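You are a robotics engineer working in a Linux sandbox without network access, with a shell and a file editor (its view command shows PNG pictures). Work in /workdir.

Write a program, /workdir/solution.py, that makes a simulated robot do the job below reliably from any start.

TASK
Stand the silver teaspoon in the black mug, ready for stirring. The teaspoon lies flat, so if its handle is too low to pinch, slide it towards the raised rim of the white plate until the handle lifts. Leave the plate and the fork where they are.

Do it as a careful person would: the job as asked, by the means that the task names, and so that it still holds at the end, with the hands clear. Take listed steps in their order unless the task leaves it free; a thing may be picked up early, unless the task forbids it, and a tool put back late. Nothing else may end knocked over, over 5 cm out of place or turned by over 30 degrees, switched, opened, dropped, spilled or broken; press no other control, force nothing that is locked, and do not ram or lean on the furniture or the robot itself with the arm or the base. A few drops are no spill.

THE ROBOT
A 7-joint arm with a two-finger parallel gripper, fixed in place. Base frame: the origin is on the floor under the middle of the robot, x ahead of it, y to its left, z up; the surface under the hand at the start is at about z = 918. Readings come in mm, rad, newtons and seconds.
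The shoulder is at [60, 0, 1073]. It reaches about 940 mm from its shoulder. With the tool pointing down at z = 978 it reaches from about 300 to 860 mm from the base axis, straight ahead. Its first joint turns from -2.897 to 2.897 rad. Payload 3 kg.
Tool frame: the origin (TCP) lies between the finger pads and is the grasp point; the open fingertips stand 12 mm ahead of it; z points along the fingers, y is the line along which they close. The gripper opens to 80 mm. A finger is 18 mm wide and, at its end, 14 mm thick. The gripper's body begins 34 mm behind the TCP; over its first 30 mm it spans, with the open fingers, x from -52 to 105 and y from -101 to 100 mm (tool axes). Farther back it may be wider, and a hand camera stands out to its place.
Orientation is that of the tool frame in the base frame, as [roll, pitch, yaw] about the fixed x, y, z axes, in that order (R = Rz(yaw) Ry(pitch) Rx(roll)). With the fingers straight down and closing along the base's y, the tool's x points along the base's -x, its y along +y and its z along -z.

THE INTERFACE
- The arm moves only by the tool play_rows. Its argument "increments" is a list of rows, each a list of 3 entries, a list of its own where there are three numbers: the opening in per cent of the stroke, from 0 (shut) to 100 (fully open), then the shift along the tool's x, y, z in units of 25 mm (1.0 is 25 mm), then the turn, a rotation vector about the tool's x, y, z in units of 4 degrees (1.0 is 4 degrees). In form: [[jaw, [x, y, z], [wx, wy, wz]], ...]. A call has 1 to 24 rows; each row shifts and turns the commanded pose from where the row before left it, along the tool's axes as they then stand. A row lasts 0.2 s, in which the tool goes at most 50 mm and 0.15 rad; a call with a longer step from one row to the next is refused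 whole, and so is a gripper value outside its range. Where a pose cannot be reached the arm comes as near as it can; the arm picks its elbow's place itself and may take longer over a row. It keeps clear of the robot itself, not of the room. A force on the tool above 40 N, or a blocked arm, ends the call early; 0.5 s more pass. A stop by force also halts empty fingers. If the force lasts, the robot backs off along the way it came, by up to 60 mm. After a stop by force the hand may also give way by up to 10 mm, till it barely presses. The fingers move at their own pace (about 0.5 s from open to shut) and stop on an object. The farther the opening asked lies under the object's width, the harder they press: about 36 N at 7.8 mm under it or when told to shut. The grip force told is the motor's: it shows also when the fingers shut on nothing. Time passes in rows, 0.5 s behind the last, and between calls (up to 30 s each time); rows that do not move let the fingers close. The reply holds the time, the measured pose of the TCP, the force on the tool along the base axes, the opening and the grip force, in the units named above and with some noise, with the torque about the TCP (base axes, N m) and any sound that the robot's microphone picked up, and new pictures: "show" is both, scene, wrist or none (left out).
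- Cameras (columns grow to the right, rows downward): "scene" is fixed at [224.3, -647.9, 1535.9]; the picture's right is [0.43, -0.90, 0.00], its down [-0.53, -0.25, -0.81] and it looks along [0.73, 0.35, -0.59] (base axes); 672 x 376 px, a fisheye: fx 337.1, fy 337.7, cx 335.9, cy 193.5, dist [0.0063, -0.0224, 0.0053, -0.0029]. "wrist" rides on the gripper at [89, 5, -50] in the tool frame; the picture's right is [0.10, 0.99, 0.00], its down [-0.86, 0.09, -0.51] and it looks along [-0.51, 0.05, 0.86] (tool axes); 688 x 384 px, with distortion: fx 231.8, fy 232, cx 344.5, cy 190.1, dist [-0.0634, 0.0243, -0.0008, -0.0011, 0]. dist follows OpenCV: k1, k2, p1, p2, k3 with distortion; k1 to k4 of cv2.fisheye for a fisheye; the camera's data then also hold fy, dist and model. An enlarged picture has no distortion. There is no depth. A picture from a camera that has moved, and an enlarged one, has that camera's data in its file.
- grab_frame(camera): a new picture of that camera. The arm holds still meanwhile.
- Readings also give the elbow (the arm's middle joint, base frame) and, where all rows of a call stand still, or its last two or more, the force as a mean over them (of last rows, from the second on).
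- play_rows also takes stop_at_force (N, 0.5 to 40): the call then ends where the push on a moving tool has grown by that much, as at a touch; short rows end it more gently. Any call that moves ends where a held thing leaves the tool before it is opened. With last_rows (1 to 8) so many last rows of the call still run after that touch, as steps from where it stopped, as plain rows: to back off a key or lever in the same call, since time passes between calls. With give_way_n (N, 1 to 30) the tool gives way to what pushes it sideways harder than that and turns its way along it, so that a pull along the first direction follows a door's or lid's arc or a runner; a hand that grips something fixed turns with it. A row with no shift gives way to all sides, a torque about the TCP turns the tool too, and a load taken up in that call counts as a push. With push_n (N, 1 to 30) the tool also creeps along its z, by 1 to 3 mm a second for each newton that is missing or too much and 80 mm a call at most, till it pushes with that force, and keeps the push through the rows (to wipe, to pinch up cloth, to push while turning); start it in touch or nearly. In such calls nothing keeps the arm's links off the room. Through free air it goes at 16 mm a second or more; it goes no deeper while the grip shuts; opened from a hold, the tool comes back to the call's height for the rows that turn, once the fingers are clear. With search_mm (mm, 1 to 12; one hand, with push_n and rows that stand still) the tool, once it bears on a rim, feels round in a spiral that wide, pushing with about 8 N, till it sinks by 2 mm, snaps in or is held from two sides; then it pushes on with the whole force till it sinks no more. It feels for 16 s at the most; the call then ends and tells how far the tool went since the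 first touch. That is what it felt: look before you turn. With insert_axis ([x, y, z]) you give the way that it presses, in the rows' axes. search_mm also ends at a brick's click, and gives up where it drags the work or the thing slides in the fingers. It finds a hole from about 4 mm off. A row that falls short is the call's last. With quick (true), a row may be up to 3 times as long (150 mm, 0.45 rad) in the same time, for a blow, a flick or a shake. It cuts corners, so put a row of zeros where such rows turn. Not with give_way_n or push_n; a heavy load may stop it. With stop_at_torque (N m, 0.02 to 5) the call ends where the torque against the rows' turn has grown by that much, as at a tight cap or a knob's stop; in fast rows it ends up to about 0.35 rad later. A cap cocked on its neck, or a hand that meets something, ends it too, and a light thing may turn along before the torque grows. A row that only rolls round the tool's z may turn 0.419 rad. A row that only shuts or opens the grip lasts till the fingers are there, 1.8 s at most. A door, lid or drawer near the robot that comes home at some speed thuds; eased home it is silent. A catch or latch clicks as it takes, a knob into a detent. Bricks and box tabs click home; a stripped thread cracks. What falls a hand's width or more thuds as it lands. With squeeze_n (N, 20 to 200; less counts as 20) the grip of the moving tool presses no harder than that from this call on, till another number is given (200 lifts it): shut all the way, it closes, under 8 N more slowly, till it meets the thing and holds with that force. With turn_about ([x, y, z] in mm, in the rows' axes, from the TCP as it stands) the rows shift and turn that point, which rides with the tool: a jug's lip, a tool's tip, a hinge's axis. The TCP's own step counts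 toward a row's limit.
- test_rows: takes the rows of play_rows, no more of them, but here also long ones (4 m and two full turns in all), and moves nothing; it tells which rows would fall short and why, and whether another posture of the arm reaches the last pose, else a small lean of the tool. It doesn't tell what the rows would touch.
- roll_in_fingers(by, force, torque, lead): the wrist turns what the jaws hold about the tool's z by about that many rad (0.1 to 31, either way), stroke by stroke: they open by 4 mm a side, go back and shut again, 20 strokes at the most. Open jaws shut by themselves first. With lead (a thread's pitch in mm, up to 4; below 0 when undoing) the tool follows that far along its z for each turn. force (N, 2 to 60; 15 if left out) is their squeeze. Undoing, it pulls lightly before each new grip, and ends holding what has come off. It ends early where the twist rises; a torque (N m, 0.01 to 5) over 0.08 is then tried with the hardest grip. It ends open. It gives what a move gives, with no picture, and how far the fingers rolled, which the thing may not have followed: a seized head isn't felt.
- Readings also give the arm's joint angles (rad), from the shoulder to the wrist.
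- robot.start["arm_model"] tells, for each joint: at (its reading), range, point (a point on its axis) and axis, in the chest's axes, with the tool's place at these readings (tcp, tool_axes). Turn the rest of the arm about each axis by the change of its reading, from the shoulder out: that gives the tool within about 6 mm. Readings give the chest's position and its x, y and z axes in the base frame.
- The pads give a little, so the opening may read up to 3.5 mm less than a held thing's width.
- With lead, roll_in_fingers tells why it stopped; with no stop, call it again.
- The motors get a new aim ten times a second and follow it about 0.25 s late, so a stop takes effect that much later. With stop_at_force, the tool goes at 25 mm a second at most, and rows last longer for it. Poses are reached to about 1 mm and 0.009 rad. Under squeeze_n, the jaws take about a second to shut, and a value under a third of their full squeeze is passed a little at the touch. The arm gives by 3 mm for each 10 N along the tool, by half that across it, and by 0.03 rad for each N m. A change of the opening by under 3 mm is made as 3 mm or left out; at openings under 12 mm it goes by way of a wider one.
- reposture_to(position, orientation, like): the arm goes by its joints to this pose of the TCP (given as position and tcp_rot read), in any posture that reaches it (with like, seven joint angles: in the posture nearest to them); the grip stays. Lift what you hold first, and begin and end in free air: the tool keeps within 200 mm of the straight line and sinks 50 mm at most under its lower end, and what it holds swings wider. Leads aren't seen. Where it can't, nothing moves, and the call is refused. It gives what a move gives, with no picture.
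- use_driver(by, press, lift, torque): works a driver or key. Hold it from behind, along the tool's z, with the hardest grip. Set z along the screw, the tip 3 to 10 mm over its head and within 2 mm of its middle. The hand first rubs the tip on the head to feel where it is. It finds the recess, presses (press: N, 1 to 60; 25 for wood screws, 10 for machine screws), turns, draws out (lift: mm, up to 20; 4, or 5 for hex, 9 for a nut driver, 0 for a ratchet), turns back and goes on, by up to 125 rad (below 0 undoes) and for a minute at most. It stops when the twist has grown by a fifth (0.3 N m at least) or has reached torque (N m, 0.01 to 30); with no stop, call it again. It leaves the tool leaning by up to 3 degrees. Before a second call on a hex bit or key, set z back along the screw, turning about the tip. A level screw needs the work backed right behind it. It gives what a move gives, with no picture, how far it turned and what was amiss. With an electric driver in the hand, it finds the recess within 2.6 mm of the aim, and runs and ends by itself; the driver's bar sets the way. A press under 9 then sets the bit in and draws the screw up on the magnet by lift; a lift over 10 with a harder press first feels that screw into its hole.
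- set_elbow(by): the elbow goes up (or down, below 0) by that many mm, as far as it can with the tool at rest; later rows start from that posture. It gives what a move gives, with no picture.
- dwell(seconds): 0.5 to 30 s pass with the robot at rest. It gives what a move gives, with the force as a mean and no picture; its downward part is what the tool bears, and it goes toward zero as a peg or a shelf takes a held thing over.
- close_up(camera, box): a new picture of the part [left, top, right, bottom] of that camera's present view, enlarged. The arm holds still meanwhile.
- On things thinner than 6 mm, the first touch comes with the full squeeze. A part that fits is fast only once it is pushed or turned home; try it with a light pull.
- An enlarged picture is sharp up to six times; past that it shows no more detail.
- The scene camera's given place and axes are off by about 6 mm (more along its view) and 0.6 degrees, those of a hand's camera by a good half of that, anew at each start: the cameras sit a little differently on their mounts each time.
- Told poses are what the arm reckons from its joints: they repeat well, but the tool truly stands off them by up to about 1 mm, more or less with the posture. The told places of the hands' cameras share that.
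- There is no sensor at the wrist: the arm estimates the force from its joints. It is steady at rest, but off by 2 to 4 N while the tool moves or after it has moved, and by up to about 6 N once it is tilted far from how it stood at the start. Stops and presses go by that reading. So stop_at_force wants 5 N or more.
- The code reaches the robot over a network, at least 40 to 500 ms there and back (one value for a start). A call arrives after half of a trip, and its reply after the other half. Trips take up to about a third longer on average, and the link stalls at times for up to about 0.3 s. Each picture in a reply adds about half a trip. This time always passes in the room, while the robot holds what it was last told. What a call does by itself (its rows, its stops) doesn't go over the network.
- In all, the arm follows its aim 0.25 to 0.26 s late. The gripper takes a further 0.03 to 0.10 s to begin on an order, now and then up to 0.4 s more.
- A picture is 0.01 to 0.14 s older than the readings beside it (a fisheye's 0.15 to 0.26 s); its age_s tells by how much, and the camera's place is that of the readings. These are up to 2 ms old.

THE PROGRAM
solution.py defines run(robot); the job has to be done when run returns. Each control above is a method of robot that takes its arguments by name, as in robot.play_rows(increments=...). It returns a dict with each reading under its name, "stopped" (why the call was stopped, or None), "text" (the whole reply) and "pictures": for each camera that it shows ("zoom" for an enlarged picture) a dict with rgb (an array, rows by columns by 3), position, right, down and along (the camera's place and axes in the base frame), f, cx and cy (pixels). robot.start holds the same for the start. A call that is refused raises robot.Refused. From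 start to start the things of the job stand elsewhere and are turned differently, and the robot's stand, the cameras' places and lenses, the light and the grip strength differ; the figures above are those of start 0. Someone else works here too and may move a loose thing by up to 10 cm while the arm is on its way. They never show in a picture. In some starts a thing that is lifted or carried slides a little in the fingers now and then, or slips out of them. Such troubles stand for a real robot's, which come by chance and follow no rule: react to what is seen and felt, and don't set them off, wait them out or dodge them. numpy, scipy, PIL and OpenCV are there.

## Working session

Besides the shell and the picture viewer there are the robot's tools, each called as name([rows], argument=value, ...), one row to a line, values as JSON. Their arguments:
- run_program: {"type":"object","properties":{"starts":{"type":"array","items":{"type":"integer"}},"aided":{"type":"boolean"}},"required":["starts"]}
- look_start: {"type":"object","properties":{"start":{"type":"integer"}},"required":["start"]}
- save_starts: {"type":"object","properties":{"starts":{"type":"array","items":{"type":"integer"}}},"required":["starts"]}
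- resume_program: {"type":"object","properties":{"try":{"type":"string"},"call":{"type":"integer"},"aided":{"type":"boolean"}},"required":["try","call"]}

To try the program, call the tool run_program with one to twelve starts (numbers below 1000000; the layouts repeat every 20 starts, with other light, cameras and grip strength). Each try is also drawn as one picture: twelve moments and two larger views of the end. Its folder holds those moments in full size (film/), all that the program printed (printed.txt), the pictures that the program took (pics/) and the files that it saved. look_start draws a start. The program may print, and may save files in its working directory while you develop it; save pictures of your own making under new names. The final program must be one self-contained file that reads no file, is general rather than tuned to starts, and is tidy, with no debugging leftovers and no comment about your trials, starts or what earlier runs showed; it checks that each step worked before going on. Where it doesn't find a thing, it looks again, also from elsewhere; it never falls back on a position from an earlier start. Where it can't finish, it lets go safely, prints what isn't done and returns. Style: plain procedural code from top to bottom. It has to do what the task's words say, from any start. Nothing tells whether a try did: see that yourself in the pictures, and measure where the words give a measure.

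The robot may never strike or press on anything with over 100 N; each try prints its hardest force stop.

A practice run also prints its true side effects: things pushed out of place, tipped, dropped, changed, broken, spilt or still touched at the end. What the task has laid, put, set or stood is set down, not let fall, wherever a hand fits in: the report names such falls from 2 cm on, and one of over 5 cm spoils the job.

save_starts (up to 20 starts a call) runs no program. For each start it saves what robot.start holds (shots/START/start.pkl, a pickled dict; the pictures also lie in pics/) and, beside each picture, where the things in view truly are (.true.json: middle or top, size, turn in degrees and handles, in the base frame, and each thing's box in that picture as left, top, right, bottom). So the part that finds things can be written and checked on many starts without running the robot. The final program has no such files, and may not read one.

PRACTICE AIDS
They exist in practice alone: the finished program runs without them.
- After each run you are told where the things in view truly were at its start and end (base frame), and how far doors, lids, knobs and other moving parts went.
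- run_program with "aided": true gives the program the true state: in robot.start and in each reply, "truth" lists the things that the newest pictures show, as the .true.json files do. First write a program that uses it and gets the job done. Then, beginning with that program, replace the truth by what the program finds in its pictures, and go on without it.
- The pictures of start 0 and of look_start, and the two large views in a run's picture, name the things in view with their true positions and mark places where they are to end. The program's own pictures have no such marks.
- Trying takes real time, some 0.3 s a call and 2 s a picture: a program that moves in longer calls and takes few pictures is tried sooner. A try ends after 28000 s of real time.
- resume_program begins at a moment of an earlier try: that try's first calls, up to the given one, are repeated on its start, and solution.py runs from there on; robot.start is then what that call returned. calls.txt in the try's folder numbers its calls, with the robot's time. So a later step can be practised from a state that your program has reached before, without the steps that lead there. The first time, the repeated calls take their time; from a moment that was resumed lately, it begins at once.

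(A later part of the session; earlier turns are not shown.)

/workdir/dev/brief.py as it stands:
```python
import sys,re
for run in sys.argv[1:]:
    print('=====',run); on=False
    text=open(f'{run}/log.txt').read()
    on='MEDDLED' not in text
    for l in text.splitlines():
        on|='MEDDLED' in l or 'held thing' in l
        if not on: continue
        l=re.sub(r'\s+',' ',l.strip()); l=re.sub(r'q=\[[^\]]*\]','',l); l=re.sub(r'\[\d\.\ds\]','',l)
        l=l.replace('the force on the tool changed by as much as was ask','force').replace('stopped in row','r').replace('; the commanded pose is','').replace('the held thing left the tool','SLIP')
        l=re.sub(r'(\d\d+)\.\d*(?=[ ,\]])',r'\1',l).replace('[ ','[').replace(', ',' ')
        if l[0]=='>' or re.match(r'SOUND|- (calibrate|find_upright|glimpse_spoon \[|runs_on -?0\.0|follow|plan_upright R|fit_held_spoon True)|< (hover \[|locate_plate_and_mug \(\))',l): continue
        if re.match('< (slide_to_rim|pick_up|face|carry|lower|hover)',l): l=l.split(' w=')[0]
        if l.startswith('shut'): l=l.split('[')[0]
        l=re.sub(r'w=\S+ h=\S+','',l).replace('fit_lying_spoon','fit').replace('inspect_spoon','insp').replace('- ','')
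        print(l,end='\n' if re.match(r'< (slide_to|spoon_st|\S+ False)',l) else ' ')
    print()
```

```bash
cd /workdir && ls dev && cat dev/mk.sh && python dev/brief.py runs/021_start7? | cut -c1-220 | head -200
```

```text
aided.py
base.py
brief.py
case.py
cover.py
data.py
ed.py
exp.py
glim.py
kin.py
lying.py
meddle.py
mk.sh
mont.py
mv.py
off.py
p1_head.py
p2_arm.py
p3_cam.py
p4_fit.py
p5_find.py
p6_spoon.py
p7_look.py
p8_act.py
resume.py
t.py
t2.py
trace.py
#!/bin/bash
cd /workdir/dev; cat p[0-9]_*.py "$@" > ../solution.py; python -m py_compile ../solution.py; wc -l ../solution.py
===== runs/021_start72
STOP 44 MEDDLED carry3 [1.2 1.2 0.5] [552 244 1136] 0.0 < face_mug False
< face_mug False
runs_on 0.22 runs_on 0.44 runs_on 0.17 fit (0.54,[575 294 924 -1.1 6.9 -120])  < insp True   true [575 293 930] -120 7  plan_slide ([583 308 936],R,24,[575 294 924 -1.1 6.9 -120],[490 225 925 -1.1 7.4 -25 ],12)  touch_do
fit (0.59,[490 226 925 0.8 8.2 -25]) < insp True   true [490 226 931] -25 8  shut 74 8.8  < pick_up True < face_mug True STOP 81 MEDDLED near9 [1.9 1.9 0.5] [515 474 1146] 0.0 < carry_to_mug False
< face_mug False
standing_score 1.00 < spoon_stands_in_mug True   true [513 478 986] -120 80

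===== runs/021_start73
STOP 41 MEDDLED turn6 [0.5 0.2 -0.7] [395 288 1078] 0.0 travel False [395 288 1078]  < face_mug False
< face_mug False
runs_on 0.10 runs_on 0.14 fit (0.53,[396 296 931 -10 6.5 -12]) < insp True   true [397 296 936] -13 13  plan_slide ([403 296 945],R,24,[396 296 931 -10 6.5 -12],[363 310 931 -10 8. -15 ],12) touch_down 0.00 shut 53 4.5  
fit (0.51,[363 310 932 0.4 7.6 -18]) < insp True   true [363 309 936] -19 9  shut 68 8.6  < pick_up True STOP 72 MEDDLED turn17 [-0.4 1.0 -0.4] [419 296 1096] 0.0 travel False [419 296 1096]  < face_mug False
< face_mug False
fit (0.52,[413 333 931 6.8 7.1 -71]) < insp True   true [412 332 937] -70 14  plan_slide ([414 326 946 ],R,24,[413 333 932 6.8 7.1 -71],[363 310 931 6.8 7.4 -15 ],12) touch_down 0.00 shut 84 4.5  shut 86 4.5  < slide_to_
fit (0.54,[363 310 933 11 8.2 -13]) < insp True   true [364 308 936] -13 17  shut 100 8.3  < pick_up True < face_mug True < carry_to_mug True shut 108 8.3  STOP 112 r 22: force [0.0 -0.6 -0.1] [303 558 1045] 8.3 < lower_

===== runs/021_start74
STOP 44 MEDDLED carry3 [0.1 -0.9 -1.0] [529 238 1133] 0.0 < face_mug False
< face_mug False
runs_on 0.36 runs_on 0.25 runs_on 0.13 fit (0.47,[557 280 926 4.2 2.4 -107])  < insp True   true [556 280 935] -107 10  plan_slide ([558 286 940],R,24,[557 280 927 4.2 2.4 -107],[471 227 929 4.2 7.4 -45 ],12)  touch_down
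runs_on 0.27 runs_on 0.16 fit (0.52,[471 227 930 4. 7.2 -44]) < insp True   true [470 227 937] -44 9  shut 72 9.3  < pick_up True < face_mug True STOP 79 MEDDLED near8 [0.1 -1.0 0.6] [542 470 1153] 0.0 < carry_to_mug Fal
< face_mug False
standing_score 1.00 < spoon_stands_in_mug True   true [543 489 989] -118 74

===== runs/021_start75
STOP 45 MEDDLED near4 [-1.0 -0.3 0.7] [559 381 1154] 0.0 < carry_to_mug False
< face_mug False
standing_score 0.13 standing_score 0.21 < spoon_stands_in_mug False   true [638 425 925] -161 5 
runs_on 0.10 fit (0.58,[636 423 917 5.3 0.3 -161]) < insp True   true [638 425 925] -161 5  plan_slide None plan_drag ([693 443 932],R,[-45 -77 0. ])  STOP 64 r 15: force [-0.4 0.1 1.5] [692 442 934] 0.0 < drag_clear Non
runs_on 0.22 fit (0.56,[452 260 930 -7.4 6.7 -62]) < insp True   true [453 260 938] -61 7  shut 113 9.4  < pick_up True STOP 118 MEDDLED carry2 [-0.8 -1.6 1.3] [504 234 1123] 0.0 < face_mug False
< face_mug False
fit (0.56,[551 292 926 3.2 -5.7 -132])  < insp True   true [552 293 933] -133 9  plan_slide ([551 293 939],R,24,[551 292 926 3.2 -5.7 -132],[453 259 930 3.2 7.4 -60 ],12) touch_down 0.00 shut 132 5.2  < slide_to_rim None
runs_on 0.19 fit (0.54,[453 259 930 2.1 6.7 -60]) < insp True   true [454 259 938] -59 9  shut 149 9.2  < pick_up True < face_mug True < carry_to_mug True shut 157 9.2  STOP 161 r 21: force [0.3 0.4 2.1] [584 488 1046] 9

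===== runs/021_start76
STOP 42 MEDDLED turn4 [-0.9 0.4 -0.4] [464 71 1064] 0.0 travel False [464 71 1064]  < face_mug False
< face_mug False
runs_on 0.12 runs_on 0.21 fit (0.51,[468 66 919 -15 6.7 -49]) < insp True   true [469 68 928] -49 16  plan_slide ([475 63 933],R,24,[468 66 920 -15 6.7 -49],[449 97 921 -15 8. -50 ],12) touch_down 0.00 shut 54 4.4  < sli
fit (0.50,[447 98 921 -11 7.1 -52]) < insp True   true [449 98 928] -52 13  shut 69 9.2  < pick_up True STOP 73 MEDDLED turn1 [-0.6 -0.2 -0.8] [466 80 1060] 0.0 travel False [466 80 1060]  < face_mug False
< face_mug False
runs_on 0.25 runs_on 0.11 fit (0.50,[475 69 920 9.6 7.5 -53]) < insp True   true [473 69 928] -53 13  plan_slide ([477 62 934],R,24,[475 69 920 9.6 7.5 -53],[453 101 921 9.6 8. -55 ],12) touch_down 0.00 shut 85 4.6  < sl
runs_on 0.13 runs_on 0.10 fit (0.51,[452 102 921 3.3 7.2 -54]) < insp True   true [452 102 928] -54 9  shut 100 9.2  < pick_up True < face_mug True < carry_to_mug True shut 108 9.2  STOP 112 r 20: force [-0.1 -1.0 1.0] [

===== runs/021_start77
STOP 57 MEDDLED near1 [-2.0 -0.1 -1.0] [470 587 1141] 0.0 < carry_to_mug False
< face_mug False
fit (0.55,[500 668 905 5.6 1.7 -112]) < insp True   true [501 671 912] -113 5  plan_slide None  plan_drag ([482 628 927],R,[-15 -88 0. ])  STOP 70 r 14: force [-1.1 -0.2 2.4] [481 629 928] 0.0 < drag_clear None   true [5
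runs_on 0.22 runs_on 0.11 fit (0.54,[487 588 904 -2.8 0.8 -113])  < insp True   true [488 589 912] -114 0  plan_slide ([485 582 920],R,24,[487 588 905 -2.8 0.8 -113],[459 469 917 -2.8 7.4 -65 ],12)  < hover None < slide_
runs_on 0.37 runs_on 0.26 runs_on 0.29 runs_on 0.19 runs_on 0.27 fit (0.60,[445 652 905 19 0.5 -102]) runs_on 0.19 < insp True   true [444 654 913] -104 18  plan_slide None plan_drag ([432 609 928 ],R,[15 -88 0. ])  STOP
runs_on 0.25 fit (0.53,[458 476 916 -0.9 6.7 -65]) < insp True   true [459 475 925] -65 8  shut 144 9.4  < pick_up True STOP 149 MEDDLED carry6 [-1.8 0.7 -0.7] [476 541 1138] 0.0 < face_mug False
< face_mug False
fit (0.61,[518 616 906 -8.1 -0.6 -137]) < insp True   true [521 615 912] -136 5  plan_slide ([514 611 920],R,24,[518 616 906 -8.1 -0.6 -137],[459 472 917 -8.1 7.4 -65 ],12)  STOP 162 r 17: force [0.6 0.1 2.5] [515 612 91
runs_on 0.21 fit (0.51,[461 475 916 -0.6 6.4 -65]) < insp True   true [461 473 925] -64 9  shut 179 9.2  < pick_up True < face_mug True < carry_to_mug True shut 187 9.2  STOP 191 r 23: force [-1.5 1.9 0.0] [434 766 1034]

===== runs/021_start78
STOP 52 MEDDLED carry3 [-2.0 1.6 -1.9] [653 245 1134] 0.0 < face_mug False
< face_mug False
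fit (0.51,[699 259 920 6.8 6.3 -162])  < insp True   true [699 260 928] -162 10  plan_slide ([715 265 932],R,29,[701 255 920 6.8 6.3 -147],[584 259 921 6.8 7.4 -60 ],12)  touch_down 0.00 shut 66 1.9  < slide_to_rim None
fit (0.51,[579 256 921 2.9 8. -82 ]) < insp True   true [580 257 929] -83 9  plan_slide ([572 303 933],R,24,[579 256 921 2.9 8. -82 ],[585 258 921 2.9 7.4 -60 ],12)  touch_down 0.00 shut 82 7.9  < slide_to_rim None
fit (0.52,[585 259 921 3.7 7.2 -60]) < insp True   true [586 259 929] -60 9  shut 96 9.3  < pick_up True STOP 100 MEDDLED turn13 [-1.0 2.6 -0.7] [616 202 1088] 0.0 travel False [616 202 1088]  < face_mug False
< face_mug False
fit (0.56,[647 232 922 -17 7.6 -132]) < insp True   true [649 231 929] -132 14  plan_slide ([644 224 934],R,24,[647 232 921 -17 7.6 -132],[584 259 921 -17 8. -60 ],12)  touch_down 0.00 shut 112 4.3  < slide_to_rim None
runs_on 0.17 runs_on 0.21 fit (0.51,[586 260 921 -8.8 8.1 -61]) < insp True   true [588 261 929] -63 14  shut 128 9.2  < pick_up True shut 132 9.2  < face_mug True < carry_to_mug True shut 137 9.2  STOP 141 r 20: force [

===== runs/021_start79
STOP 39 r 9: SLIP [1.3 -1.7 0.1] [532 -441 1032] 0.0 < pick_up False
shut 40 0.0  runs_on -0.11 fit (0.54,[544 -441 927 10 7.7 -3.1]) < insp True   true [545 -443 934] -3.0 15  shut 53 8.7  STOP 54 r 4: SLIP [2.1 -2.5 -1.1] [503 -440 974] 0.0 < pick_up False
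runs_on -0.14 runs_on -0.12 runs_on -0.11 fit (0.53,[542 -440 927 2.3 8.1 -2.3]) < insp True   true [542 -441 934] -2.0 9  shut 68 8.7  STOP 69 r 10: SLIP [0.5 -1.3 0.3] [547 -444 1047] 0.0 < pick_up False
runs_on 0.24 fit (0.51,[544 -445 928 -6.1 7.6 -3.1]) < insp True   true [545 -445 934] -3.0 10  shut 82 9.3  < pick_up True STOP 88 MEDDLED carry10 [0.5 -2.9 1.7] [661 -212 1143] 0.0 < face_mug False
< face_mug False
fit (0.53,[725 -154 915 -7.5 -1. -143]) < insp True   true [727 -155 921] -143 0  plan_slide ([721 -158 930],R,24,[725 -154 915 -7.5 -1. -143],[579 -379 927 -7.5 8. -65 ],12)  touch_down 0.00 shut 102 4.7  < slide_to_rim
runs_on 0.10 fit (0.52,[580 -377 927 0.1 7. -65]) < insp True   true [581 -378 933] -65 8  shut 119 9.3  < pick_up True < face_mug True STOP 126 MEDDLED near5 [0.3 -3.7 1.0] [701 -49 1152] 0.0 < carry_to_mug False
< face_mug False
standing_score 0.30 standing_score 0.34 < spoon_stands_in_mug False   true [769 1.0 921] -153 5
fit (0.51,[768 -1.2 913 7. -0.2 -154 ]) < insp True   true [769 1.0 921] -153 5  plan_slide None  plan_drag None plan_slide None  
```

```bash
cd /workdir && dev/mk.sh && wc solution.py && sed -n 1,420p solution.py
```

```text
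1072 ../solution.py
 1072  6911 51742 solution.py
"""Stand the teaspoon, bowl down, in the mug.

The wrist camera finds the plate, the spoon and the mug. A handle that lies too low is slid up over
the plate's rim; the spoon is then pinched near the handle's end, turned upright and set down on
the bottom of the mug. Lengths are in mm, angles in degrees and joint angles in rad.
"""
from contextlib import suppress
from itertools import islice, product

import cv2
import numpy as np
from scipy import ndimage
from scipy.optimize import least_squares
from scipy.spatial.transform import Rotation

UP = np.array([0.0, 0.0, 1.0])
FINGERTIP = 12.3        # how far the fingertips stand ahead of the TCP
COUNTER_GUESS = 918.0   # only the first guess of the height fit
SPOON_BALANCE = 22.0    # the centre of mass, from the spoon's middle towards its bowl
END_GRIP = -53.0        # where the handle is pinched, from the spoon's middle
GRIP_TILT = 38.0        # the hand's tilt for that pinch; tilted the other way, it holds the spoon upright
PLATE_RADIUS, PLATE_HEIGHT, PLATE_FLOOR = 99.0, 20.5, 6.0
MUG_RADIUS, MUG_FOOT_RADIUS, MUG_HEIGHT, MUG_FLOOR = 39.5, 35.5, 95.0, 6.0


# ---------------------------------------------------------------- geometry

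def turn(axis, degrees):
    return Rotation.from_euler(axis, degrees, degrees=True).as_matrix()


def heading(degrees):
    return np.array([np.cos(np.radians(degrees)), np.sin(np.radians(degrees)), 0.0])


def bearing(vector):
    return np.degrees(np.arctan2(vector[1], vector[0]))


def wrap(degrees):
    return (degrees + 180) % 360 - 180


def apart(a, b):
    """Level distance between points."""
    return np.linalg.norm(np.asarray(a)[..., :2] - np.asarray(b)[..., :2], axis=-1)


def angle_between(A, B):
    return np.degrees(Rotation.from_matrix(A.T @ B).magnitude())


def tool_frame(azimuth, tilt=0.0, flipped=False):
    """Fingers tilted from straight down towards azimuth; the camera is behind them, or ahead if flipped."""
    return turn("z", azimuth) @ turn("y", 180 - tilt) @ turn("z", 180 if flipped else 0)


# ---------------------------------------------------------------- arm

def arm_pose(job, joints):
    """TCP, tool frame, and a point on and the direction of each joint's axis."""
    model = job["robot"].start["arm_model"]
    R, shift = np.eye(3), np.array(job["robot"].start["chest position"], float)
    points, axes = [], []
    for axis, point, angle in zip(np.array(model["axis"]), np.array(model["point"]), joints - np.array(model["at"])):
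        points.append(R @ point + shift)
        axes.append(R @ axis)
        step = cv2.Rodrigues(axis * angle)[0]
        shift = shift + R @ (point - step @ point)
        R = R @ step
    frame = Rotation.from_matrix(R @ np.array(model["tool_axes"]).T).as_matrix()
    return R @ model["tcp"] + shift, frame, np.array(points), np.array(axes)


def solve_arm(job, p, R, seed, least_bend):
    """Joints near seed that reach the pose well inside their ranges, or None."""
    low, high = np.array(job["robot"].start["arm_model"]["range"]).T
    low, high = low + 0.13, high - 0.13
    low[2], high[2] = -0.6, 0.6     # elbow up
    low[3] = 0.65                   # elbow never stretched straight
    low[5] = least_bend
    joints = np.clip(seed, low, high)
    for _ in range(50):
        at, frame, points, axes = arm_pose(job, joints)
        error = np.r_[p - at, 300 * Rotation.from_matrix(R @ frame.T).as_rotvec()]
        if np.linalg.norm(error) < 1:
            return joints
        J = np.vstack([np.cross(axes, at - points).T, 300 * axes.T])
        ease = np.array([1, 1, 0.1, 1, 1, 1, 1])
        for _ in range(2):
            step = ease * (J.T @ np.linalg.solve((J * ease) @ J.T + 100 * np.eye(6), error))
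            ease = ease * ~(((joints <= low) & (step < 0)) | ((joints >= high) & (step > 0)))
        joints = np.clip(joints + step / max(1, np.abs(step).max() / 0.4), low, high)
    return None


def posture(job, poses, least_bend=-0.4):
    """Joints for the first pose from which the others follow in turn; the nearest to the present ones."""
    now = np.array(job["now"]["joint angles"])
    swing = np.radians(bearing(poses[0][0]))
    found = []
    for seed in [now] + [[swing, 0, 0, 2.3, 0, 0.9, roll] for roll in (-2.7, -0.8, 1.1)]:
        first = joints = solve_arm(job, *poses[0], seed, least_bend)
        for p, R in poses[1:]:
            joints = None if joints is None else solve_arm(job, p, R, joints, least_bend)
        if joints is not None:
            found.append(first)
    return min(found, key=lambda joints: np.linalg.norm(joints - now), default=None)


def tool(job):
    return np.array(job["now"]["position"], float), Rotation.from_euler("xyz", job["now"]["tcp_rot"]).as_matrix()


def follow(job, poses, step=30.0, twist=7.0, **options):
    """Move through the poses, at most step mm and twist degrees a row. True if the tool got there."""
    p, R = tool(job)
    rows = []
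    for goal, frame in poses:
        spin = Rotation.from_matrix(R.T @ frame).as_rotvec()
        count = int(np.ceil(max(1, np.linalg.norm(goal - p) / step, np.degrees(np.linalg.norm(spin)) / twist)))
        for _ in range(count):
            rows.append([job["gap"] / 0.8, (R.T @ (goal - p) / count / 25).tolist(),
                         (np.degrees(spin) / count / 4).tolist()])
            R = R @ Rotation.from_rotvec(spin / count).as_matrix()
        p = goal
    for first in range(0, len(rows), 24):
        job["now"] = job["robot"].play_rows(increments=rows[first:first + 24], **options)
        if job["now"]["stopped"]:
            return False
    at, frame = tool(job)
    return np.linalg.norm(at - p) < 5 and angle_between(frame, R) < 3


def shift_by(job, offset, **options):
    p, R = tool(job)
    return follow(job, [(p + offset, R)], **options)


def set_gap(job, gap):
    job["gap"] = gap
    shift_by(job, np.zeros(3))


def holding(job):
    return job["gap"] == 0 and job["now"]["gripper_width"] > 0.9


def travel(job, p, R, then=()):
    """Go straight to p, turning the tool the way round that lets the arm go on to the poses in then."""
    joints = posture(job, [(p, R), *then], least_bend=0.3)
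    if joints is None:
        joints = posture(job, [(p, R), *then])
    if joints is None:
        return False
    start, now = tool(job)[0], np.array(job["now"]["joint angles"])
    count = int(max(np.linalg.norm(p - start) / 30, np.linalg.norm(joints - now) / 0.12)) + 1
    way = [(start + (p - start) * t, arm_pose(job, now + (joints - now) * t)[1]) for t in np.arange(1, count) / count]
    return follow(job, way + [(p, R)], step=35, twist=8)


# ---------------------------------------------------------------- camera

def make_view(job, picture):
    view = {"fy": picture["f"], "dist": np.zeros(5), **picture}
    view["axes"] = np.array([picture["right"], picture["down"], picture["along"]])
    view["light"] = np.log(picture["rgb"].astype(np.float32).mean(axis=2) + 20)
    view["black"] = np.clip((np.float32(np.percentile(view["light"], 85)) - view["light"] - 0.6) / 0.6, 0, 1)
    colour = np.log(cv2.blur(picture["rgb"].astype(np.float32), (5, 5)) + 20)
    warmth = colour[..., 0] - colour[..., 2]
    view["wood"] = np.float32(warmth - np.median(warmth[view["light"] >= np.median(view["light"])]) > 0.45)
    view["slopes"] = {}
    view["clear"] = np.ones(view["light"].shape, np.float32)
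    p, R = tool(job)
    inner = job["now"]["gripper_width"] / 2
    for side in (-1, 1):
        finger = [(x, side * (inner + y), z) for x in (-14, 14) for y, z in ((-3, 15), (19, 15), (3, -25), (34, -25))]
        pixels = project(job, view, p + np.array(finger) @ R.T)[0]
        cv2.fillConvexPoly(view["clear"], cv2.convexHull(pixels.astype(np.int32)), 0)
    return view


def look(job):
    return make_view(job, job["robot"].grab_frame(camera="wrist")["pictures"]["wrist"])


def look_closely(job, view, point):
    """An enlarged picture of the part of the present view round the point."""
    half = np.array([180, 100])
    middle = np.clip(project(job, view, point)[0], half, view["light"].shape[::-1] - half).astype(int)
    box = np.r_[middle - half, middle + half].tolist()
    return make_view(job, job["robot"].close_up(camera="wrist", box=box)["pictures"]["zoom"])


def camera_pose(job, view):
    """The camera's place and axes, corrected by the fitted error of its mount."""
    return view["position"] + job["mount"][:3] @ view["axes"], cv2.Rodrigues(job["mount"][3:])[0] @ view["axes"]


def project(job, view, points):
    """Pixels of base-frame points, and whether they are in the picture."""
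    eye, axes = camera_pose(job, view)
    local = (points - eye) @ axes.T
    depth = np.maximum(local[..., 2], 1)
    x, y = local[..., 0] / depth, local[..., 1] / depth
    k1, k2, p1, p2, k3 = view["dist"]
    r2 = np.minimum(x * x + y * y, 3.5)
    gain = 1 + r2 * (k1 + r2 * (k2 + r2 * k3))
    u = view["cx"] + view["f"] * (x * gain + 2 * p1 * x * y + p2 * (r2 + 2 * x * x))
    v = view["cy"] + view["fy"] * (y * gain + 2 * p2 * x * y + p1 * (r2 + 2 * y * y))
    rows, columns = view["light"].shape
    return np.stack([u, v], -1), (depth > 1) & (r2 < 3.5) & (u > 1) & (u < columns - 2) & (v > 1) & (v < rows - 2)


def sample(image, pixels):
    grid = np.clip(pixels, -9, 9999).astype(np.float32).reshape(-1, pixels.shape[-2], 2)
    values = cv2.remap(image, grid, None, cv2.INTER_LINEAR, borderMode=cv2.BORDER_REPLICATE)
    return values.reshape(pixels.shape[:-1] + image.shape[2:])


def seen_at(job, view, points, layer="light"):
    """What the picture shows at the points, and whether they are in view and not behind a finger."""
    pixels, inside = project(job, view, points)
    return sample(view[layer], pixels), inside & (sample(view["clear"], pixels) > 0.9)


def level_grid(centre, half, pitch, height):
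    steps = np.arange(-half, half + 1e-6, pitch)
    x, y = np.meshgrid(centre[0] + steps, centre[1] + steps, indexing="ij")
    return np.dstack([x, y, np.full_like(x, height)])


def aim_point(job, view):
    """Where the middle of the picture meets the counter."""
    return view["position"] + view["along"] * (view["position"][2] - job["counter"]) / max(-view["along"][2], 0.5)


def match_speckles(job, first, second):
    """Sight lines of both cameras to the same patches of the counter."""
    pitch, half, slack = 1.25, 18, 20
    grid = level_grid((aim_point(job, first) + aim_point(job, second)) / 2, 320, pitch, job["counter"])
    tops, usable = [], True
    for view in (first, second):
        light, seen = seen_at(job, view, grid)
        tops.append(cv2.GaussianBlur(light, (0, 0), 1) - cv2.GaussianBlur(light, (0, 0), 3.5))
        smooth = cv2.GaussianBlur(light, (0, 0), 3)
        even = ndimage.maximum_filter(smooth, 9) - ndimage.minimum_filter(smooth, 9) < 0.2
        usable = usable & ndimage.minimum_filter(seen & even, 2 * half + 1)
    pairs = []
    places = range(half + slack, len(grid) - half - slack, 24)
    for i, j in ((i, j) for i in places for j in places if usable[i, j]):
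        reach = half + slack
        fit = cv2.matchTemplate(tops[1][i - reach:i + reach + 1, j - reach:j + reach + 1],
                                tops[0][i - half:i + half + 1, j - half:j + half + 1], cv2.TM_CCOEFF_NORMED)
        a, b = np.unravel_index(fit.argmax(), fit.shape)
        if fit[a, b] > 0.7 and 0 < min(a, b) and max(a, b) < 2 * slack and (fit > 0.8 * fit[a, b]).sum() < 16:
            fine = [(line[0] - line[2]) / (2 * (line[0] - 2 * line[1] + line[2]) - 1e-9)
                    for line in (fit[a - 1:a + 2, b], fit[a, b - 1:b + 2])]
            pairs.append([grid[i, j], grid[i, j] + pitch * np.array([a + fine[0] - slack, b + fine[1] - slack, 0])])
    lines = []
    for view, points in zip((first, second), np.reshape(pairs, (-1, 2, 3)).swapaxes(0, 1)):
        eye, axes = camera_pose(job, view)
        lines.append((view, (points - eye) @ axes.T))
    return lines


def calibrate(job, view):
    """Fit the counter's height and the camera's mounting error so that all views agree on the speckles."""
    job["matches"] += [match_speckles(job, view, earlier) for earlier in job["views"]]
    height, doubt = job["known height"]

    def misfit(x, tolerance):
        errors = [x[:3], x[3:6] / 0.002, [(x[6] - height) / doubt]]
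        for match in job["matches"]:
            spots = []
            for source, lines in match:
                eye, axes = camera_pose({"mount": x[:6]}, source)
                rays = lines @ axes
                spots.append(eye[:2] + rays[:, :2] * (x[6] - eye[2]) / rays[:, 2:])
            errors.append(tolerance * np.arcsinh((spots[0] - spots[1]).ravel() / tolerance))
        return np.concatenate(errors)

    x = np.r_[job["mount"], job["counter"]]
    for tolerance in (3.0, 0.6):
        x = least_squares(misfit, x, x_scale=[1, 1, 1, 0.003, 0.003, 0.003, 1], ftol=1e-4, args=(tolerance,)).x
    job["mount"], job["counter"] = x[:6], x[6]

# ---------------------------------------------------------------- outlines

# Along the spoon, from the handle's end to the bowl's tip: place, half width, height of edge and of underside.
SPOON = np.array([(-70, 0.0, 3.2, 2.0), (-69, 2.6, 3.1, 1.8), (-66, 4.3, 2.5, 1.0), (-56, 4.6, 1.5, 0.0),
                  (-42, 4.2, 3.0, 1.5), (-20, 3.3, 7.0, 5.5), (10, 2.0, 12.0, 10.5), (20, 2.0, 13.0, 11.5),
                  (24, 3.0, 12.5, 10.5), (26, 7.0, 12.0, 7.0), (30, 11.0, 11.8, 3.0), (36, 13.7, 11.5, 0.5),
                  (44, 14.5, 11.0, 0.0), (52, 13.7, 10.6, 0.7), (60, 11.0, 10.2, 3.0), (66, 7.3, 10.0, 6.0),
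                  (69, 4.0, 10.0, 8.0), (70, 0.0, 10.0, 9.0)])


def spoon_profile(along):
    return [np.interp(along, SPOON[:, 0], column) for column in SPOON.T[1:]]


def spoon_outline():
    """Points on the spoon's edge in its own frame, each paired with a point a little further along the edge."""
    run = np.r_[0, np.cumsum(np.linalg.norm(np.diff(SPOON[:, :2], axis=0), axis=1))]
    steps = np.r_[0.5:8:1.5, 10:92:5, 94:run[-1] - 0.5:2.5][:, None] + [-0.4, 0.4]
    side = np.stack([np.interp(steps, run, column) for column in SPOON.T[:3]], -1)
    return np.concatenate([side, side * [1, -1, 1]])


OUTLINE = spoon_outline()


def spoon_points(poses, local):
    """Points of the spoon's frame at poses (x, y, z, roll, pitch, yaw)."""
    poses = np.atleast_2d(poses)
    points = np.reshape(local, (-1, 3)) @ turn("xyz", poses[:, 3:]).swapaxes(1, 2) + poses[:, None, :3]
    return points.reshape(len(poses), *np.shape(local))


def face_up(pose):
    return abs(wrap(pose[3])) < 90


def slopes(light, blur):
    """The brightness gradient, scaled so that a sharp edge reads as its contrast."""
    smooth = cv2.GaussianBlur(light, (0, 0), blur)
    return np.dstack(np.gradient(smooth)[::-1]) * np.float32(2.5 * blur)


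def edge_support(job, view, outlines, blur, faint):
    """For each outline point, how well an edge in the picture runs along it (-1 to 1), and whether it is seen."""
    if blur not in view["slopes"]:
        view["slopes"][blur] = np.dstack([slopes(view["light"], blur), view["clear"]])
    pixels, inside = project(job, view, outlines)
    along = pixels[..., 1, :] - pixels[..., 0, :]
    along /= np.linalg.norm(along, axis=-1, keepdims=True) + 1e-9
    du, dv, clear = np.moveaxis(sample(view["slopes"][blur], pixels.mean(axis=-2)), -1, 0)
    across, lengthwise = dv * along[..., 0] - du * along[..., 1], du * along[..., 0] + dv * along[..., 1]
    size = np.hypot(du, dv) + 1e-6
    seen = inside[..., 0] & (clear > 0.9)
    return seen * (np.abs(across) - np.abs(lengthwise)) / (size + faint), seen


def edge_score(job, views, outlines, blur=1.0, faint=0.1):
    total = 0
    for view in views:
        support, seen = edge_support(job, view, outlines, blur, faint)
        total = total + support.sum(axis=-1) / np.maximum(seen.sum(axis=-1), 0.7 * seen.shape[-1])
    return total / len(views)


def climb(score, start, spread, rounds=8):
    """Search round start for the best score, drawing each round's guesses like the best of the round before."""
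    chance = np.random.default_rng(0)
    guesses = start + np.vstack([0 * start, chance.normal(size=(300, len(start))) * spread])
    for _ in range(rounds):
        best = guesses[np.argsort(-score(guesses))[:20]]
        scatter = chance.normal(size=(140, len(best))) @ (best - best.mean(axis=0)) / np.sqrt(len(best))
        guesses = np.vstack([best[:5], best[chance.integers(5, size=140)] + 0.8 * scatter])
    return guesses[np.argmax(score(guesses))]



# ---------------------------------------------------------------- plate and mug

def ring_points(job, things, radius, angle, height):
    """Points round upright things (x, y, size), which stand on the counter; angle in rad."""
    x, y, size = things.T[:, :, None]
    return np.stack(np.broadcast_arrays(x + size * radius * np.cos(angle), y + size * radius * np.sin(angle),
                                        job["counter"] + size * height), -1)


def rim_outline(job, things, radius, height):
    angle = np.linspace(0, 2 * np.pi, 40, endpoint=False)
    return np.stack([ring_points(job, things, radius, angle + ahead, height) for ahead in (0, 0.01)], 2)


def plate_score(job, view, plates, blur):
    """A round edge about a bright middle that has no speckles."""
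    inside = ring_points(job, plates, np.tile([35, 55, 75], 8), np.linspace(0, 6, 24), PLATE_FLOOR)
    rough = np.abs(np.diff(seen_at(job, view, inside)[0], axis=1))
    plain = np.clip(1.3 - np.median(rough, axis=1) / 0.1, 0, 1) * (1 - seen_at(job, view, inside, "black")[0].mean(axis=1))
    return plain * edge_score(job, [view], rim_outline(job, plates, PLATE_RADIUS, PLATE_HEIGHT), blur, 0.05)


def mug_score(job, view, mugs, blur):
    """A black wall with a mug's outline, with lighter things beside it, before it and in its opening."""
    to_eye = view["position"][:2] - mugs[:, :2]
    facing = np.arctan2(to_eye[:, 1:], to_eye[:, :1])
    half = np.arccos(np.minimum(1.1 * MUG_RADIUS / np.linalg.norm(to_eye, axis=1, keepdims=True), 1))

    def wall(around, up, out=0.0):
        radius = MUG_FOOT_RADIUS + (MUG_RADIUS - MUG_FOOT_RADIUS) * up + out
        return ring_points(job, mugs, radius, facing + half * around, MUG_HEIGHT * up)

    def black(points):
        value, seen = seen_at(job, view, points, "black")
        return np.where(seen, value, 0.5).mean(axis=1)

    front, up = np.linspace(-0.6, 0.6, 5), np.linspace(0.15, 0.85, 5)
    beside = [wall(-1, up, 9), wall(1, up, 9), wall(front, 0, 18), wall(front, 1, -1.4 * MUG_RADIUS)]
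    shade = black(wall(np.tile(front, 5), np.repeat(up, 5))) - np.mean([black(points) for points in beside], axis=0)
    edges = [np.stack([wall(side, up), wall(side, up + 0.01)], 2) for side in (-1, 1)]
    edges += [np.stack([wall(front, 0.01), wall(front + 0.01, 0.01)], 2)]
    rim = rim_outline(job, mugs, MUG_RADIUS - 1, MUG_HEIGHT - 0.5)
    return (shade + edge_score(job, [view], np.concatenate(edges, 1), blur, 0.4) + edge_score(job, [view], rim, blur, 0.2)) / 3


def find_upright(job, view, name, near, reach):
    """The best score of the plate or the mug within reach of near, and the (x, y, size) that has it."""
    score = plate_score if name == "plate" else mug_score
    places = level_grid(near, reach, 8, job["counter"] + 40)
    places = places[project(job, view, places)[1] & (apart(places, np.zeros(3)) < 1000)]
    if len(places) == 0:
        return 0.0, None
    places[:, 2] = 1
    rough = np.concatenate([score(job, view, part, 2.0) for part in np.array_split(places, len(places) // 4000 + 1)])
    thing = climb(lambda things: score(job, view, things, 1.0) - 5 * (things[:, 2] - 1) ** 2,
                  places[rough.argmax()], np.array([4, 4, 0.02]), rounds=5)
    return score(job, view, thing[None], 1.0)[0], thing
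```

```bash
cd /workdir && sed -n 420,740p solution.py
```

```text
    return score(job, view, thing[None], 1.0)[0], thing


def mug_handle_places(job):
    """The places round the mug where its handle may be: those that no view shows to be empty."""
    mug, around = job["mug"][None], np.radians(np.arange(0, 360, 4))
    bars = np.array([ring_points(job, mug, radius, around, height)[0] for height in (55, 45, 65) for radius in (66, 72)])
    levels = job["counter"] + np.linspace(0, MUG_HEIGHT, 12)[:, None, None]
    empty = np.zeros(len(around), bool)
    for view in job["views"]:
        if mug_score(job, view, mug, 2.0)[0] > 0.25:
            black, seen = seen_at(job, view, bars, "black")
            rays = bars[0] - view["position"]
            beside = apart(bars[0] + rays * (levels - bars[0, :, 2:]) / rays[:, 2:], mug).min(axis=0) > MUG_RADIUS + 6
            empty |= ndimage.minimum_filter(beside & seen.all(axis=0) & (black.mean(axis=0) < 0.2), 5, mode="wrap")
    return ring_points(job, mug, 62, around[~empty], 55)[0]


def without_mug(job, view):
    """The view with what the mug hides marked as unseen."""
    around = np.linspace(0, 2 * np.pi, 24)
    rings = [ring_points(job, job["mug"][None], radius + 2, around, height)[0]
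             for radius, height in ((MUG_FOOT_RADIUS, 0), (MUG_RADIUS, MUG_HEIGHT))]
    pixels, inside = project(job, view, np.concatenate(rings))
    clear = view["clear"].copy()
    if inside.any():
        cv2.fillConvexPoly(clear, cv2.convexHull(pixels.astype(np.int32)), 0)
    return {**view, "clear": clear, "slopes": {}}


def track(job, view, name, least=0.45):
    """Take the thing's place from this view if it shows it near where it was last seen."""
    score, thing = find_upright(job, view, name, job[name], 140)
    if score > least:
        job[name] = thing
    return score > least


# ---------------------------------------------------------------- spoon

def surface_height(job, points):
    """Height of the plate or the counter under the points."""
    share = apart(points, job["plate"]) / (PLATE_RADIUS * job["plate"][2])
    return job["counter"] + np.interp(share, [0.71, 0.74, 0.99, 1.02, 1.03], [PLATE_FLOOR, 10, 20, 20, 0])


def keel(pose):
    """Points along the side of the spoon that faces down, in its own frame."""
    along = np.arange(-70.0, 71.0, 2.0)
    _, edge, underside = spoon_profile(along)
    return np.c_[along, 0 * along, underside if face_up(pose) else edge]


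def resting(job, pose, extra=()):
    """The spoon's pose at the height where it, or one of the extra points of its frame, just touches the surface."""
    points = spoon_points(pose, [*keel(pose), *extra])[0]
    return pose + [0, 0, np.max(surface_height(job, points) - points[:, 2]), 0, 0, 0]


def settled(job, places, roll):
    """The poses in which a spoon comes to rest at the places (x, y, yaw): those with the lowest centre of mass."""
    poses = np.zeros((len(places), 6))
    poses[:, [0, 1, 5]], poses[:, 3] = places, roll
    local = keel(poses[0])
    points = spoon_points(poses, local)
    falls = np.linspace(-0.25, 0.25, 51)
    heights = np.max((surface_height(job, points) - points[..., 2])[:, None] + falls[:, None] * local[:, 0], axis=2)
    lowest = np.argmin(heights - falls * SPOON_BALANCE, axis=1)
    poses[:, 2], poses[:, 4] = heights[np.arange(len(poses)), lowest], np.degrees(np.arctan(falls[lowest]))
    return poses


def spoon_template(yaw, pitch):
    """Weights for a top view: positive on the handle and the bowl, negative round them and beyond the ends."""
    x, y, _ = np.moveaxis(level_grid((0, 0), 100, pitch, 0) @ turn("z", yaw), -1, 0)
    body = (np.abs(x) < 70) & (np.abs(y) < spoon_profile(x)[0] + 0.5)
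    away = ndimage.distance_transform_edt(~body) * pitch
    band = (away > 4) & (away < 12)
    parts = [(0.5, body & (x < 22)), (0.5, body & (x >= 22)), (-0.5, band & (x < 22)), (-0.5, band & (x >= 22)),
             (-0.4, (np.abs(x + 90) < 10) & (np.abs(y) < 6)), (-0.6, (np.abs(x - 86) < 10) & (np.abs(y) < 12))]
    return sum(weight * part / part.sum() for weight, part in parts).astype(np.float32)


def spoon_score(job, views, poses, blur=1.2):
    return edge_score(job, views, spoon_points(poses, OUTLINE), blur)


def settle_on_edges(job, views, place, roll, blur):
    """The resting pose near the place (x, y, yaw) whose outline suits the views best."""
    place = climb(lambda places: spoon_score(job, views, settled(job, places, roll), blur), place, (5, 5, 4), rounds=4)
    return settled(job, [place], roll)[0]


def glimpse_spoon(job, view, near, reach):
    """The pose of what looks most like a lying spoon within reach of near, or None."""
    pitch = 2.0
    grid = level_grid(near, reach + 100, pitch, job["counter"])
    grid[..., 2] += np.interp(apart(grid, job["plate"]) / PLATE_RADIUS, [0.5, 1.0, 1.3, 1.8], [14, 22, 20, 7])
    light, seen = seen_at(job, view, grid)
    light = cv2.morphologyEx(light, cv2.MORPH_OPEN, np.ones((3, 3)))        # takes out the glints
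    slender = cv2.morphologyEx(light, cv2.MORPH_BLACKHAT, cv2.getStructuringElement(cv2.MORPH_ELLIPSE, (21, 21)))
    dark = np.where(seen, np.clip((slender - 0.12) / 0.25, 0, 1), np.float32(0.3))
    allowed = apart(grid, near) < reach
    for other in job["not spoons"]:
        allowed &= apart(grid, other) > 30
    peaks = []
    for yaw in range(-180, 180, 4):
        fit = cv2.filter2D(dark, -1, spoon_template(yaw, pitch)) * allowed - 0.1 * apart(grid, near) / reach
        peaks.append((fit.max(), *grid[np.unravel_index(fit.argmax(), fit.shape)][:2], yaw))
    peaks = np.array(peaks)
    peaks = peaks[(peaks[:, 0] == ndimage.maximum_filter(peaks[:, 0], 11, mode="wrap")) & (peaks[:, 0] > 0.15)]
    best, found = 0.3, None
    for peak, roll in product(peaks[np.argsort(-peaks[:, 0])[:3]], (0, 180)):
        pose = settle_on_edges(job, [view], peak[1:], roll, 1.2)
        score = spoon_score(job, [view], pose, 0.9)[0] + 0.3 * peak[0] - max(runs_on(job, [view], pose) - 0.2, 0)
        if score > best:
            best, found = score, pose
    return found


def fit_lying_spoon(job, views, guess):
    """The best score and pose of the spoon's outline near the guess: either face up, on the rim or tucked under it."""
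    scenes = [job]
    if PLATE_RADIUS < apart(guess, job["plate"]) < PLATE_RADIUS + 90:
        scenes.append({**job, "plate": job["plate"] * [1, 1, 0.7]})
    fits = []
    for scene, roll in product(scenes, (-14, 0, 14, 172, 188)):
        pose = settle_on_edges(scene, views, guess[[0, 1, 5]], roll, 2.5)
        pose = climb(lambda poses: spoon_score(job, views, poses), pose, (1, 1, 1.2, 4, 1, 0.5), rounds=6)
        fits.append((spoon_score(job, views, pose)[0] - 0.01 * abs(pose[2] - resting(scene, pose)[2]), pose))
    return max(fits, key=lambda fit: fit[0])


def runs_on(job, views, pose):
    """How strongly edges carry on past either end, as those of a fork do."""
    lines = np.array([[(x, y, 5), (x + 1, y, 5)] for x in range(76, 92, 3) for y in (-6, -4, 4, 6)], float)
    return max(edge_score(job, views, spoon_points(pose, lines * [end, 1, 1]), 1.2)[0] for end in (-1, 1))


def fit_held_spoon(job, view):
    """Measure how the spoon sits between the pads, and where its tip is in the tool frame. True if it is seen."""
    p, R = tool(job)

    def in_tool(grips, local):
        """A grip is the pinched place on the spoon, a shift towards one finger, and roll, skew and swing."""
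        frames = turn("xyz", grips[:, 2:])
        places = grips[:, 1:2] * UP - frames[:, :, 0] * grips[:, :1] - frames[:, :, 2] * 1.5
        return spoon_points(np.c_[places, grips[:, 2:]], local) @ turn("x", 90).T

    def score(grips, blur=1.2):
        return edge_score(job, [view], p + in_tool(grips, OUTLINE) @ R.T, blur) * (grips[:, 0] > -70)

    grips = np.array([(place, 0, job["grip"][2], skew, swing)
                      for place in range(-68, -15, 4) for skew in (-1.5, 0, 1.5) for swing in range(30, 150, 2)])
    starts = [job["grip"], grips[score(grips, 2.5).argmax()]]
    grips = np.array([climb(score, start, np.array([2, 0.5, 4, 1, 1.5])) for start in starts])
    job["grip"] = grips[np.argmax(score(grips) + [0.03, 0])]
    job["tip"] = in_tool(job["grip"][None], (70, 0, 7))[0]
    return score(job["grip"][None])[0] > 0.3


def standing_score(job, views):
    """How well two of the views agree on a handle that leans on the mug's rim and stands out of it."""
    around, lean, skew = np.radians(np.mgrid[0:360:4, 10:36:5, -40:41:20]).reshape(3, -1)
    root = ring_points(job, job["mug"][None], MUG_RADIUS - 5, around, MUG_HEIGHT)[0]
    direction = np.c_[np.sin(lean) * np.cos(around + skew), np.sin(lean) * np.sin(around + skew), np.cos(lean)]
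    line = root[:, None] + direction[:, None] * np.arange(6, 40, 3)[:, None]
    scores = []
    for view in views:
        across = np.cross(direction, root - view["position"])
        across /= np.linalg.norm(across, axis=1, keepdims=True)
        left, right, *middle = [seen_at(job, view, line + across[:, None] * offset)[0] for offset in (-8, 8, -2, 0, 2)]
        ridge = np.abs(middle - (left + right) / 2).max(axis=0) - np.abs(left - right)
        scores.append((np.clip(ridge / 0.25, 0, 1) * seen_at(job, view, line)[1]).mean(axis=1))
    return np.sort(scores, axis=0)[-2].max()


# ---------------------------------------------------------------- looking round

def above(job, thing, height):
    return np.array([thing[0], thing[1], job["counter"] + height])


def look_from(job, p, R):
    """A view from p, or from nearer to the robot if the arm doesn't get there."""
    for short in (0, 50, 100, 150):
        if travel(job, p - short * heading(bearing(p)), R):
            break
    view = look(job)
    if len(job["views"]) < 14:
        calibrate(job, view)
    job["views"].append(view)
    return view


def look_across(job, thing, side=0):
    """A slanting view of a thing from the front, or from side degrees round it."""
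    azimuth = bearing(thing) / 2 + side
    return look_from(job, above(job, thing, 240) - 170 * heading(azimuth), tool_frame(azimuth, 20))


def look_down(job, place, side):
    """A steep, near view of a place; the hand stays in front of the plate or the mug, clear of the wall cupboard."""
    azimuth = bearing(place) / 3 + side
    p = above(job, place, 160) - 50 * heading(azimuth)
    p[0] = min(p[0], max(job["plate"][0] - 20, job["mug"][0] - 70))
    return look_from(job, p, tool_frame(azimuth, 8))


def look_over(job, place, side):
    """A view straight down on a place that the mug may hide: the hand leans in from the front, camera ahead."""
    away, azimuth = bearing(place[:2] - job["mug"][:2]), bearing(place) - 40
    eye = above(job, place, 160) + 70 * heading(away + 1.5 * side)
    return look_from(job, eye - 50 * heading(azimuth), tool_frame(azimuth, 30, flipped=True))


def locate_plate_and_mug(job):
    """Look over the counter for both and make sure of each from near by. Returns the names of those not found."""
    missing = ["mug", "plate"]
    for radius, tilt, bearings in ((390, 2, (55, 10, -35)), (430, -10, (70, 30, -10, -50)), (350, 12, (65, 20, -25))):
        here = bearing(tool(job)[0])
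        views = [look_from(job, above(job, radius * heading(towards), 330), tool_frame(0.7 * towards, tilt))
                 for towards in (bearings if here > 10 else bearings[::-1])]
        for name in list(missing):
            finds = [find_upright(job, view, name, aim_point(job, view), 600) for view in views]
            score, job[name] = max(finds, key=lambda find: find[0])
            if score > 0.47 and any(track(job, look_across(job, job[name], side), name) for side in (0, -25)):
                missing.remove(name)
        if not missing:
            break
    return missing


def inspect_spoon(job, look_at, place, side):
    """Measure the pose of a spoon that lies near the place, from two sides. True if it is there."""
    for reach in (190, 50):
        view = look_at(job, place, side)
        guess = glimpse_spoon(job, without_mug(job, view), place, reach)
        if guess is None:
            return False
        if apart(guess, place) < 50:
            break
        place = guess
    close_ups = [look_closely(job, view, guess[:3])]
    other = look_at(job, guess, -side)
    close_ups.append(look_closely(job, other, guess[:3]))
    for wide in (view, other):
        track(job, wide, "plate")
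        track(job, wide, "mug", least=0.55)
    close_ups = [without_mug(job, close_up) for close_up in close_ups]
    score, pose = fit_lying_spoon(job, close_ups, guess)
    if runs_on(job, close_ups, pose) > 0.25:
        job["not spoons"].append(guess)
        return False
    if score < 0.32:
        return False
    job["spoon"], job["mug handle"] = pose, mug_handle_places(job)
    return True


def locate_spoon(job, place):
    """Look for the lying spoon at the place, then on the plate, all along the way to the mug and behind it."""
    way = [job["plate"] + (job["mug"] - job["plate"]) * share for share in (0, 0.5, 1)]
    spots = sorted([place, *way, job["mug"] + 110 * heading(20)], key=lambda spot: apart(spot, place))
    for side, spot in product((32, -25), spots):
        by_mug = apart(spot, job["mug"]) < min(220, apart(spot, job["plate"]) + 50)
        for look_at in (look_over, look_down) if by_mug else (look_down,):
            if inspect_spoon(job, look_at, spot, side):
                return True
    return False


def spoon_stands_in_mug(job):
    views = []
    for side in (20, -30, -5):
        views.append(look_across(job, job["mug"], side))
        if track(job, views[-1], "mug") and len(views) > 1 and standing_score(job, views) > 0.5:
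            return True
    return False


# ---------------------------------------------------------------- room for the hand

# Points just outside the gripper's body and its camera, in the tool frame.
HAND = np.array([*product((-35, -12, 12, 35), range(-110, 111, 22), (-34, -67, -100))]
                + [(x, y, z) for x, z in ((-62, -47), (58, -45), (80, -45), (100, -48), (120, -52))
                   for y in (-35, -12, 12, 35)], float)


def fingertips(p, R, gap):
    return p + np.array([(x, y * (gap / 2 + 14), FINGERTIP) for x in (-9, 9) for y in (-1, 1)]) @ R.T


def shows_wood(job, points):
    """Whether nearly all views that take in the points show wood there."""
    wood, seen = np.array([seen_at(job, view, points, "wood") for view in job["views"][:12]]).swapaxes(0, 1)
    return (wood * seen).sum(axis=0) > np.maximum(0.75 * seen.sum(axis=0), 1.5)


def meets_mug(job, points, margin=0.0):
    """Whether any of the points is in the mug, or in or under a place where its handle may be."""
    points = np.reshape(points, (-1, 1, 3))
    height = points[..., 2] - job["counter"]
    return (np.any((height < MUG_HEIGHT + 5) & (apart(points, job["mug"]) < MUG_RADIUS + 3 + margin))
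            or np.any((height < MUG_HEIGHT - 5) & (apart(points, job["mug handle"]) < 18 + margin)))


def hand_is_clear(job, p, R, margin=0.0):
    """Whether the hand's body keeps off the surface, the mug and anything wooden that stands on the counter."""
    points = p + HAND @ R.T
    feet = points * [1, 1, 0] + (job["counter"] + 6) * UP
    return not (np.any(points[:, 2] < surface_height(job, points)) or meets_mug(job, points, margin)
                or shows_wood(job, np.array([points, feet])).all(axis=0).any())


def has_room(job, way):
    return all(hand_is_clear(job, *pose) for pose in way) and posture(job, way, least_bend=0.2) is not None


def reach_behind(job, p, R):
    """How far the hand and the wrist get in among the things at the back of the counter."""
```

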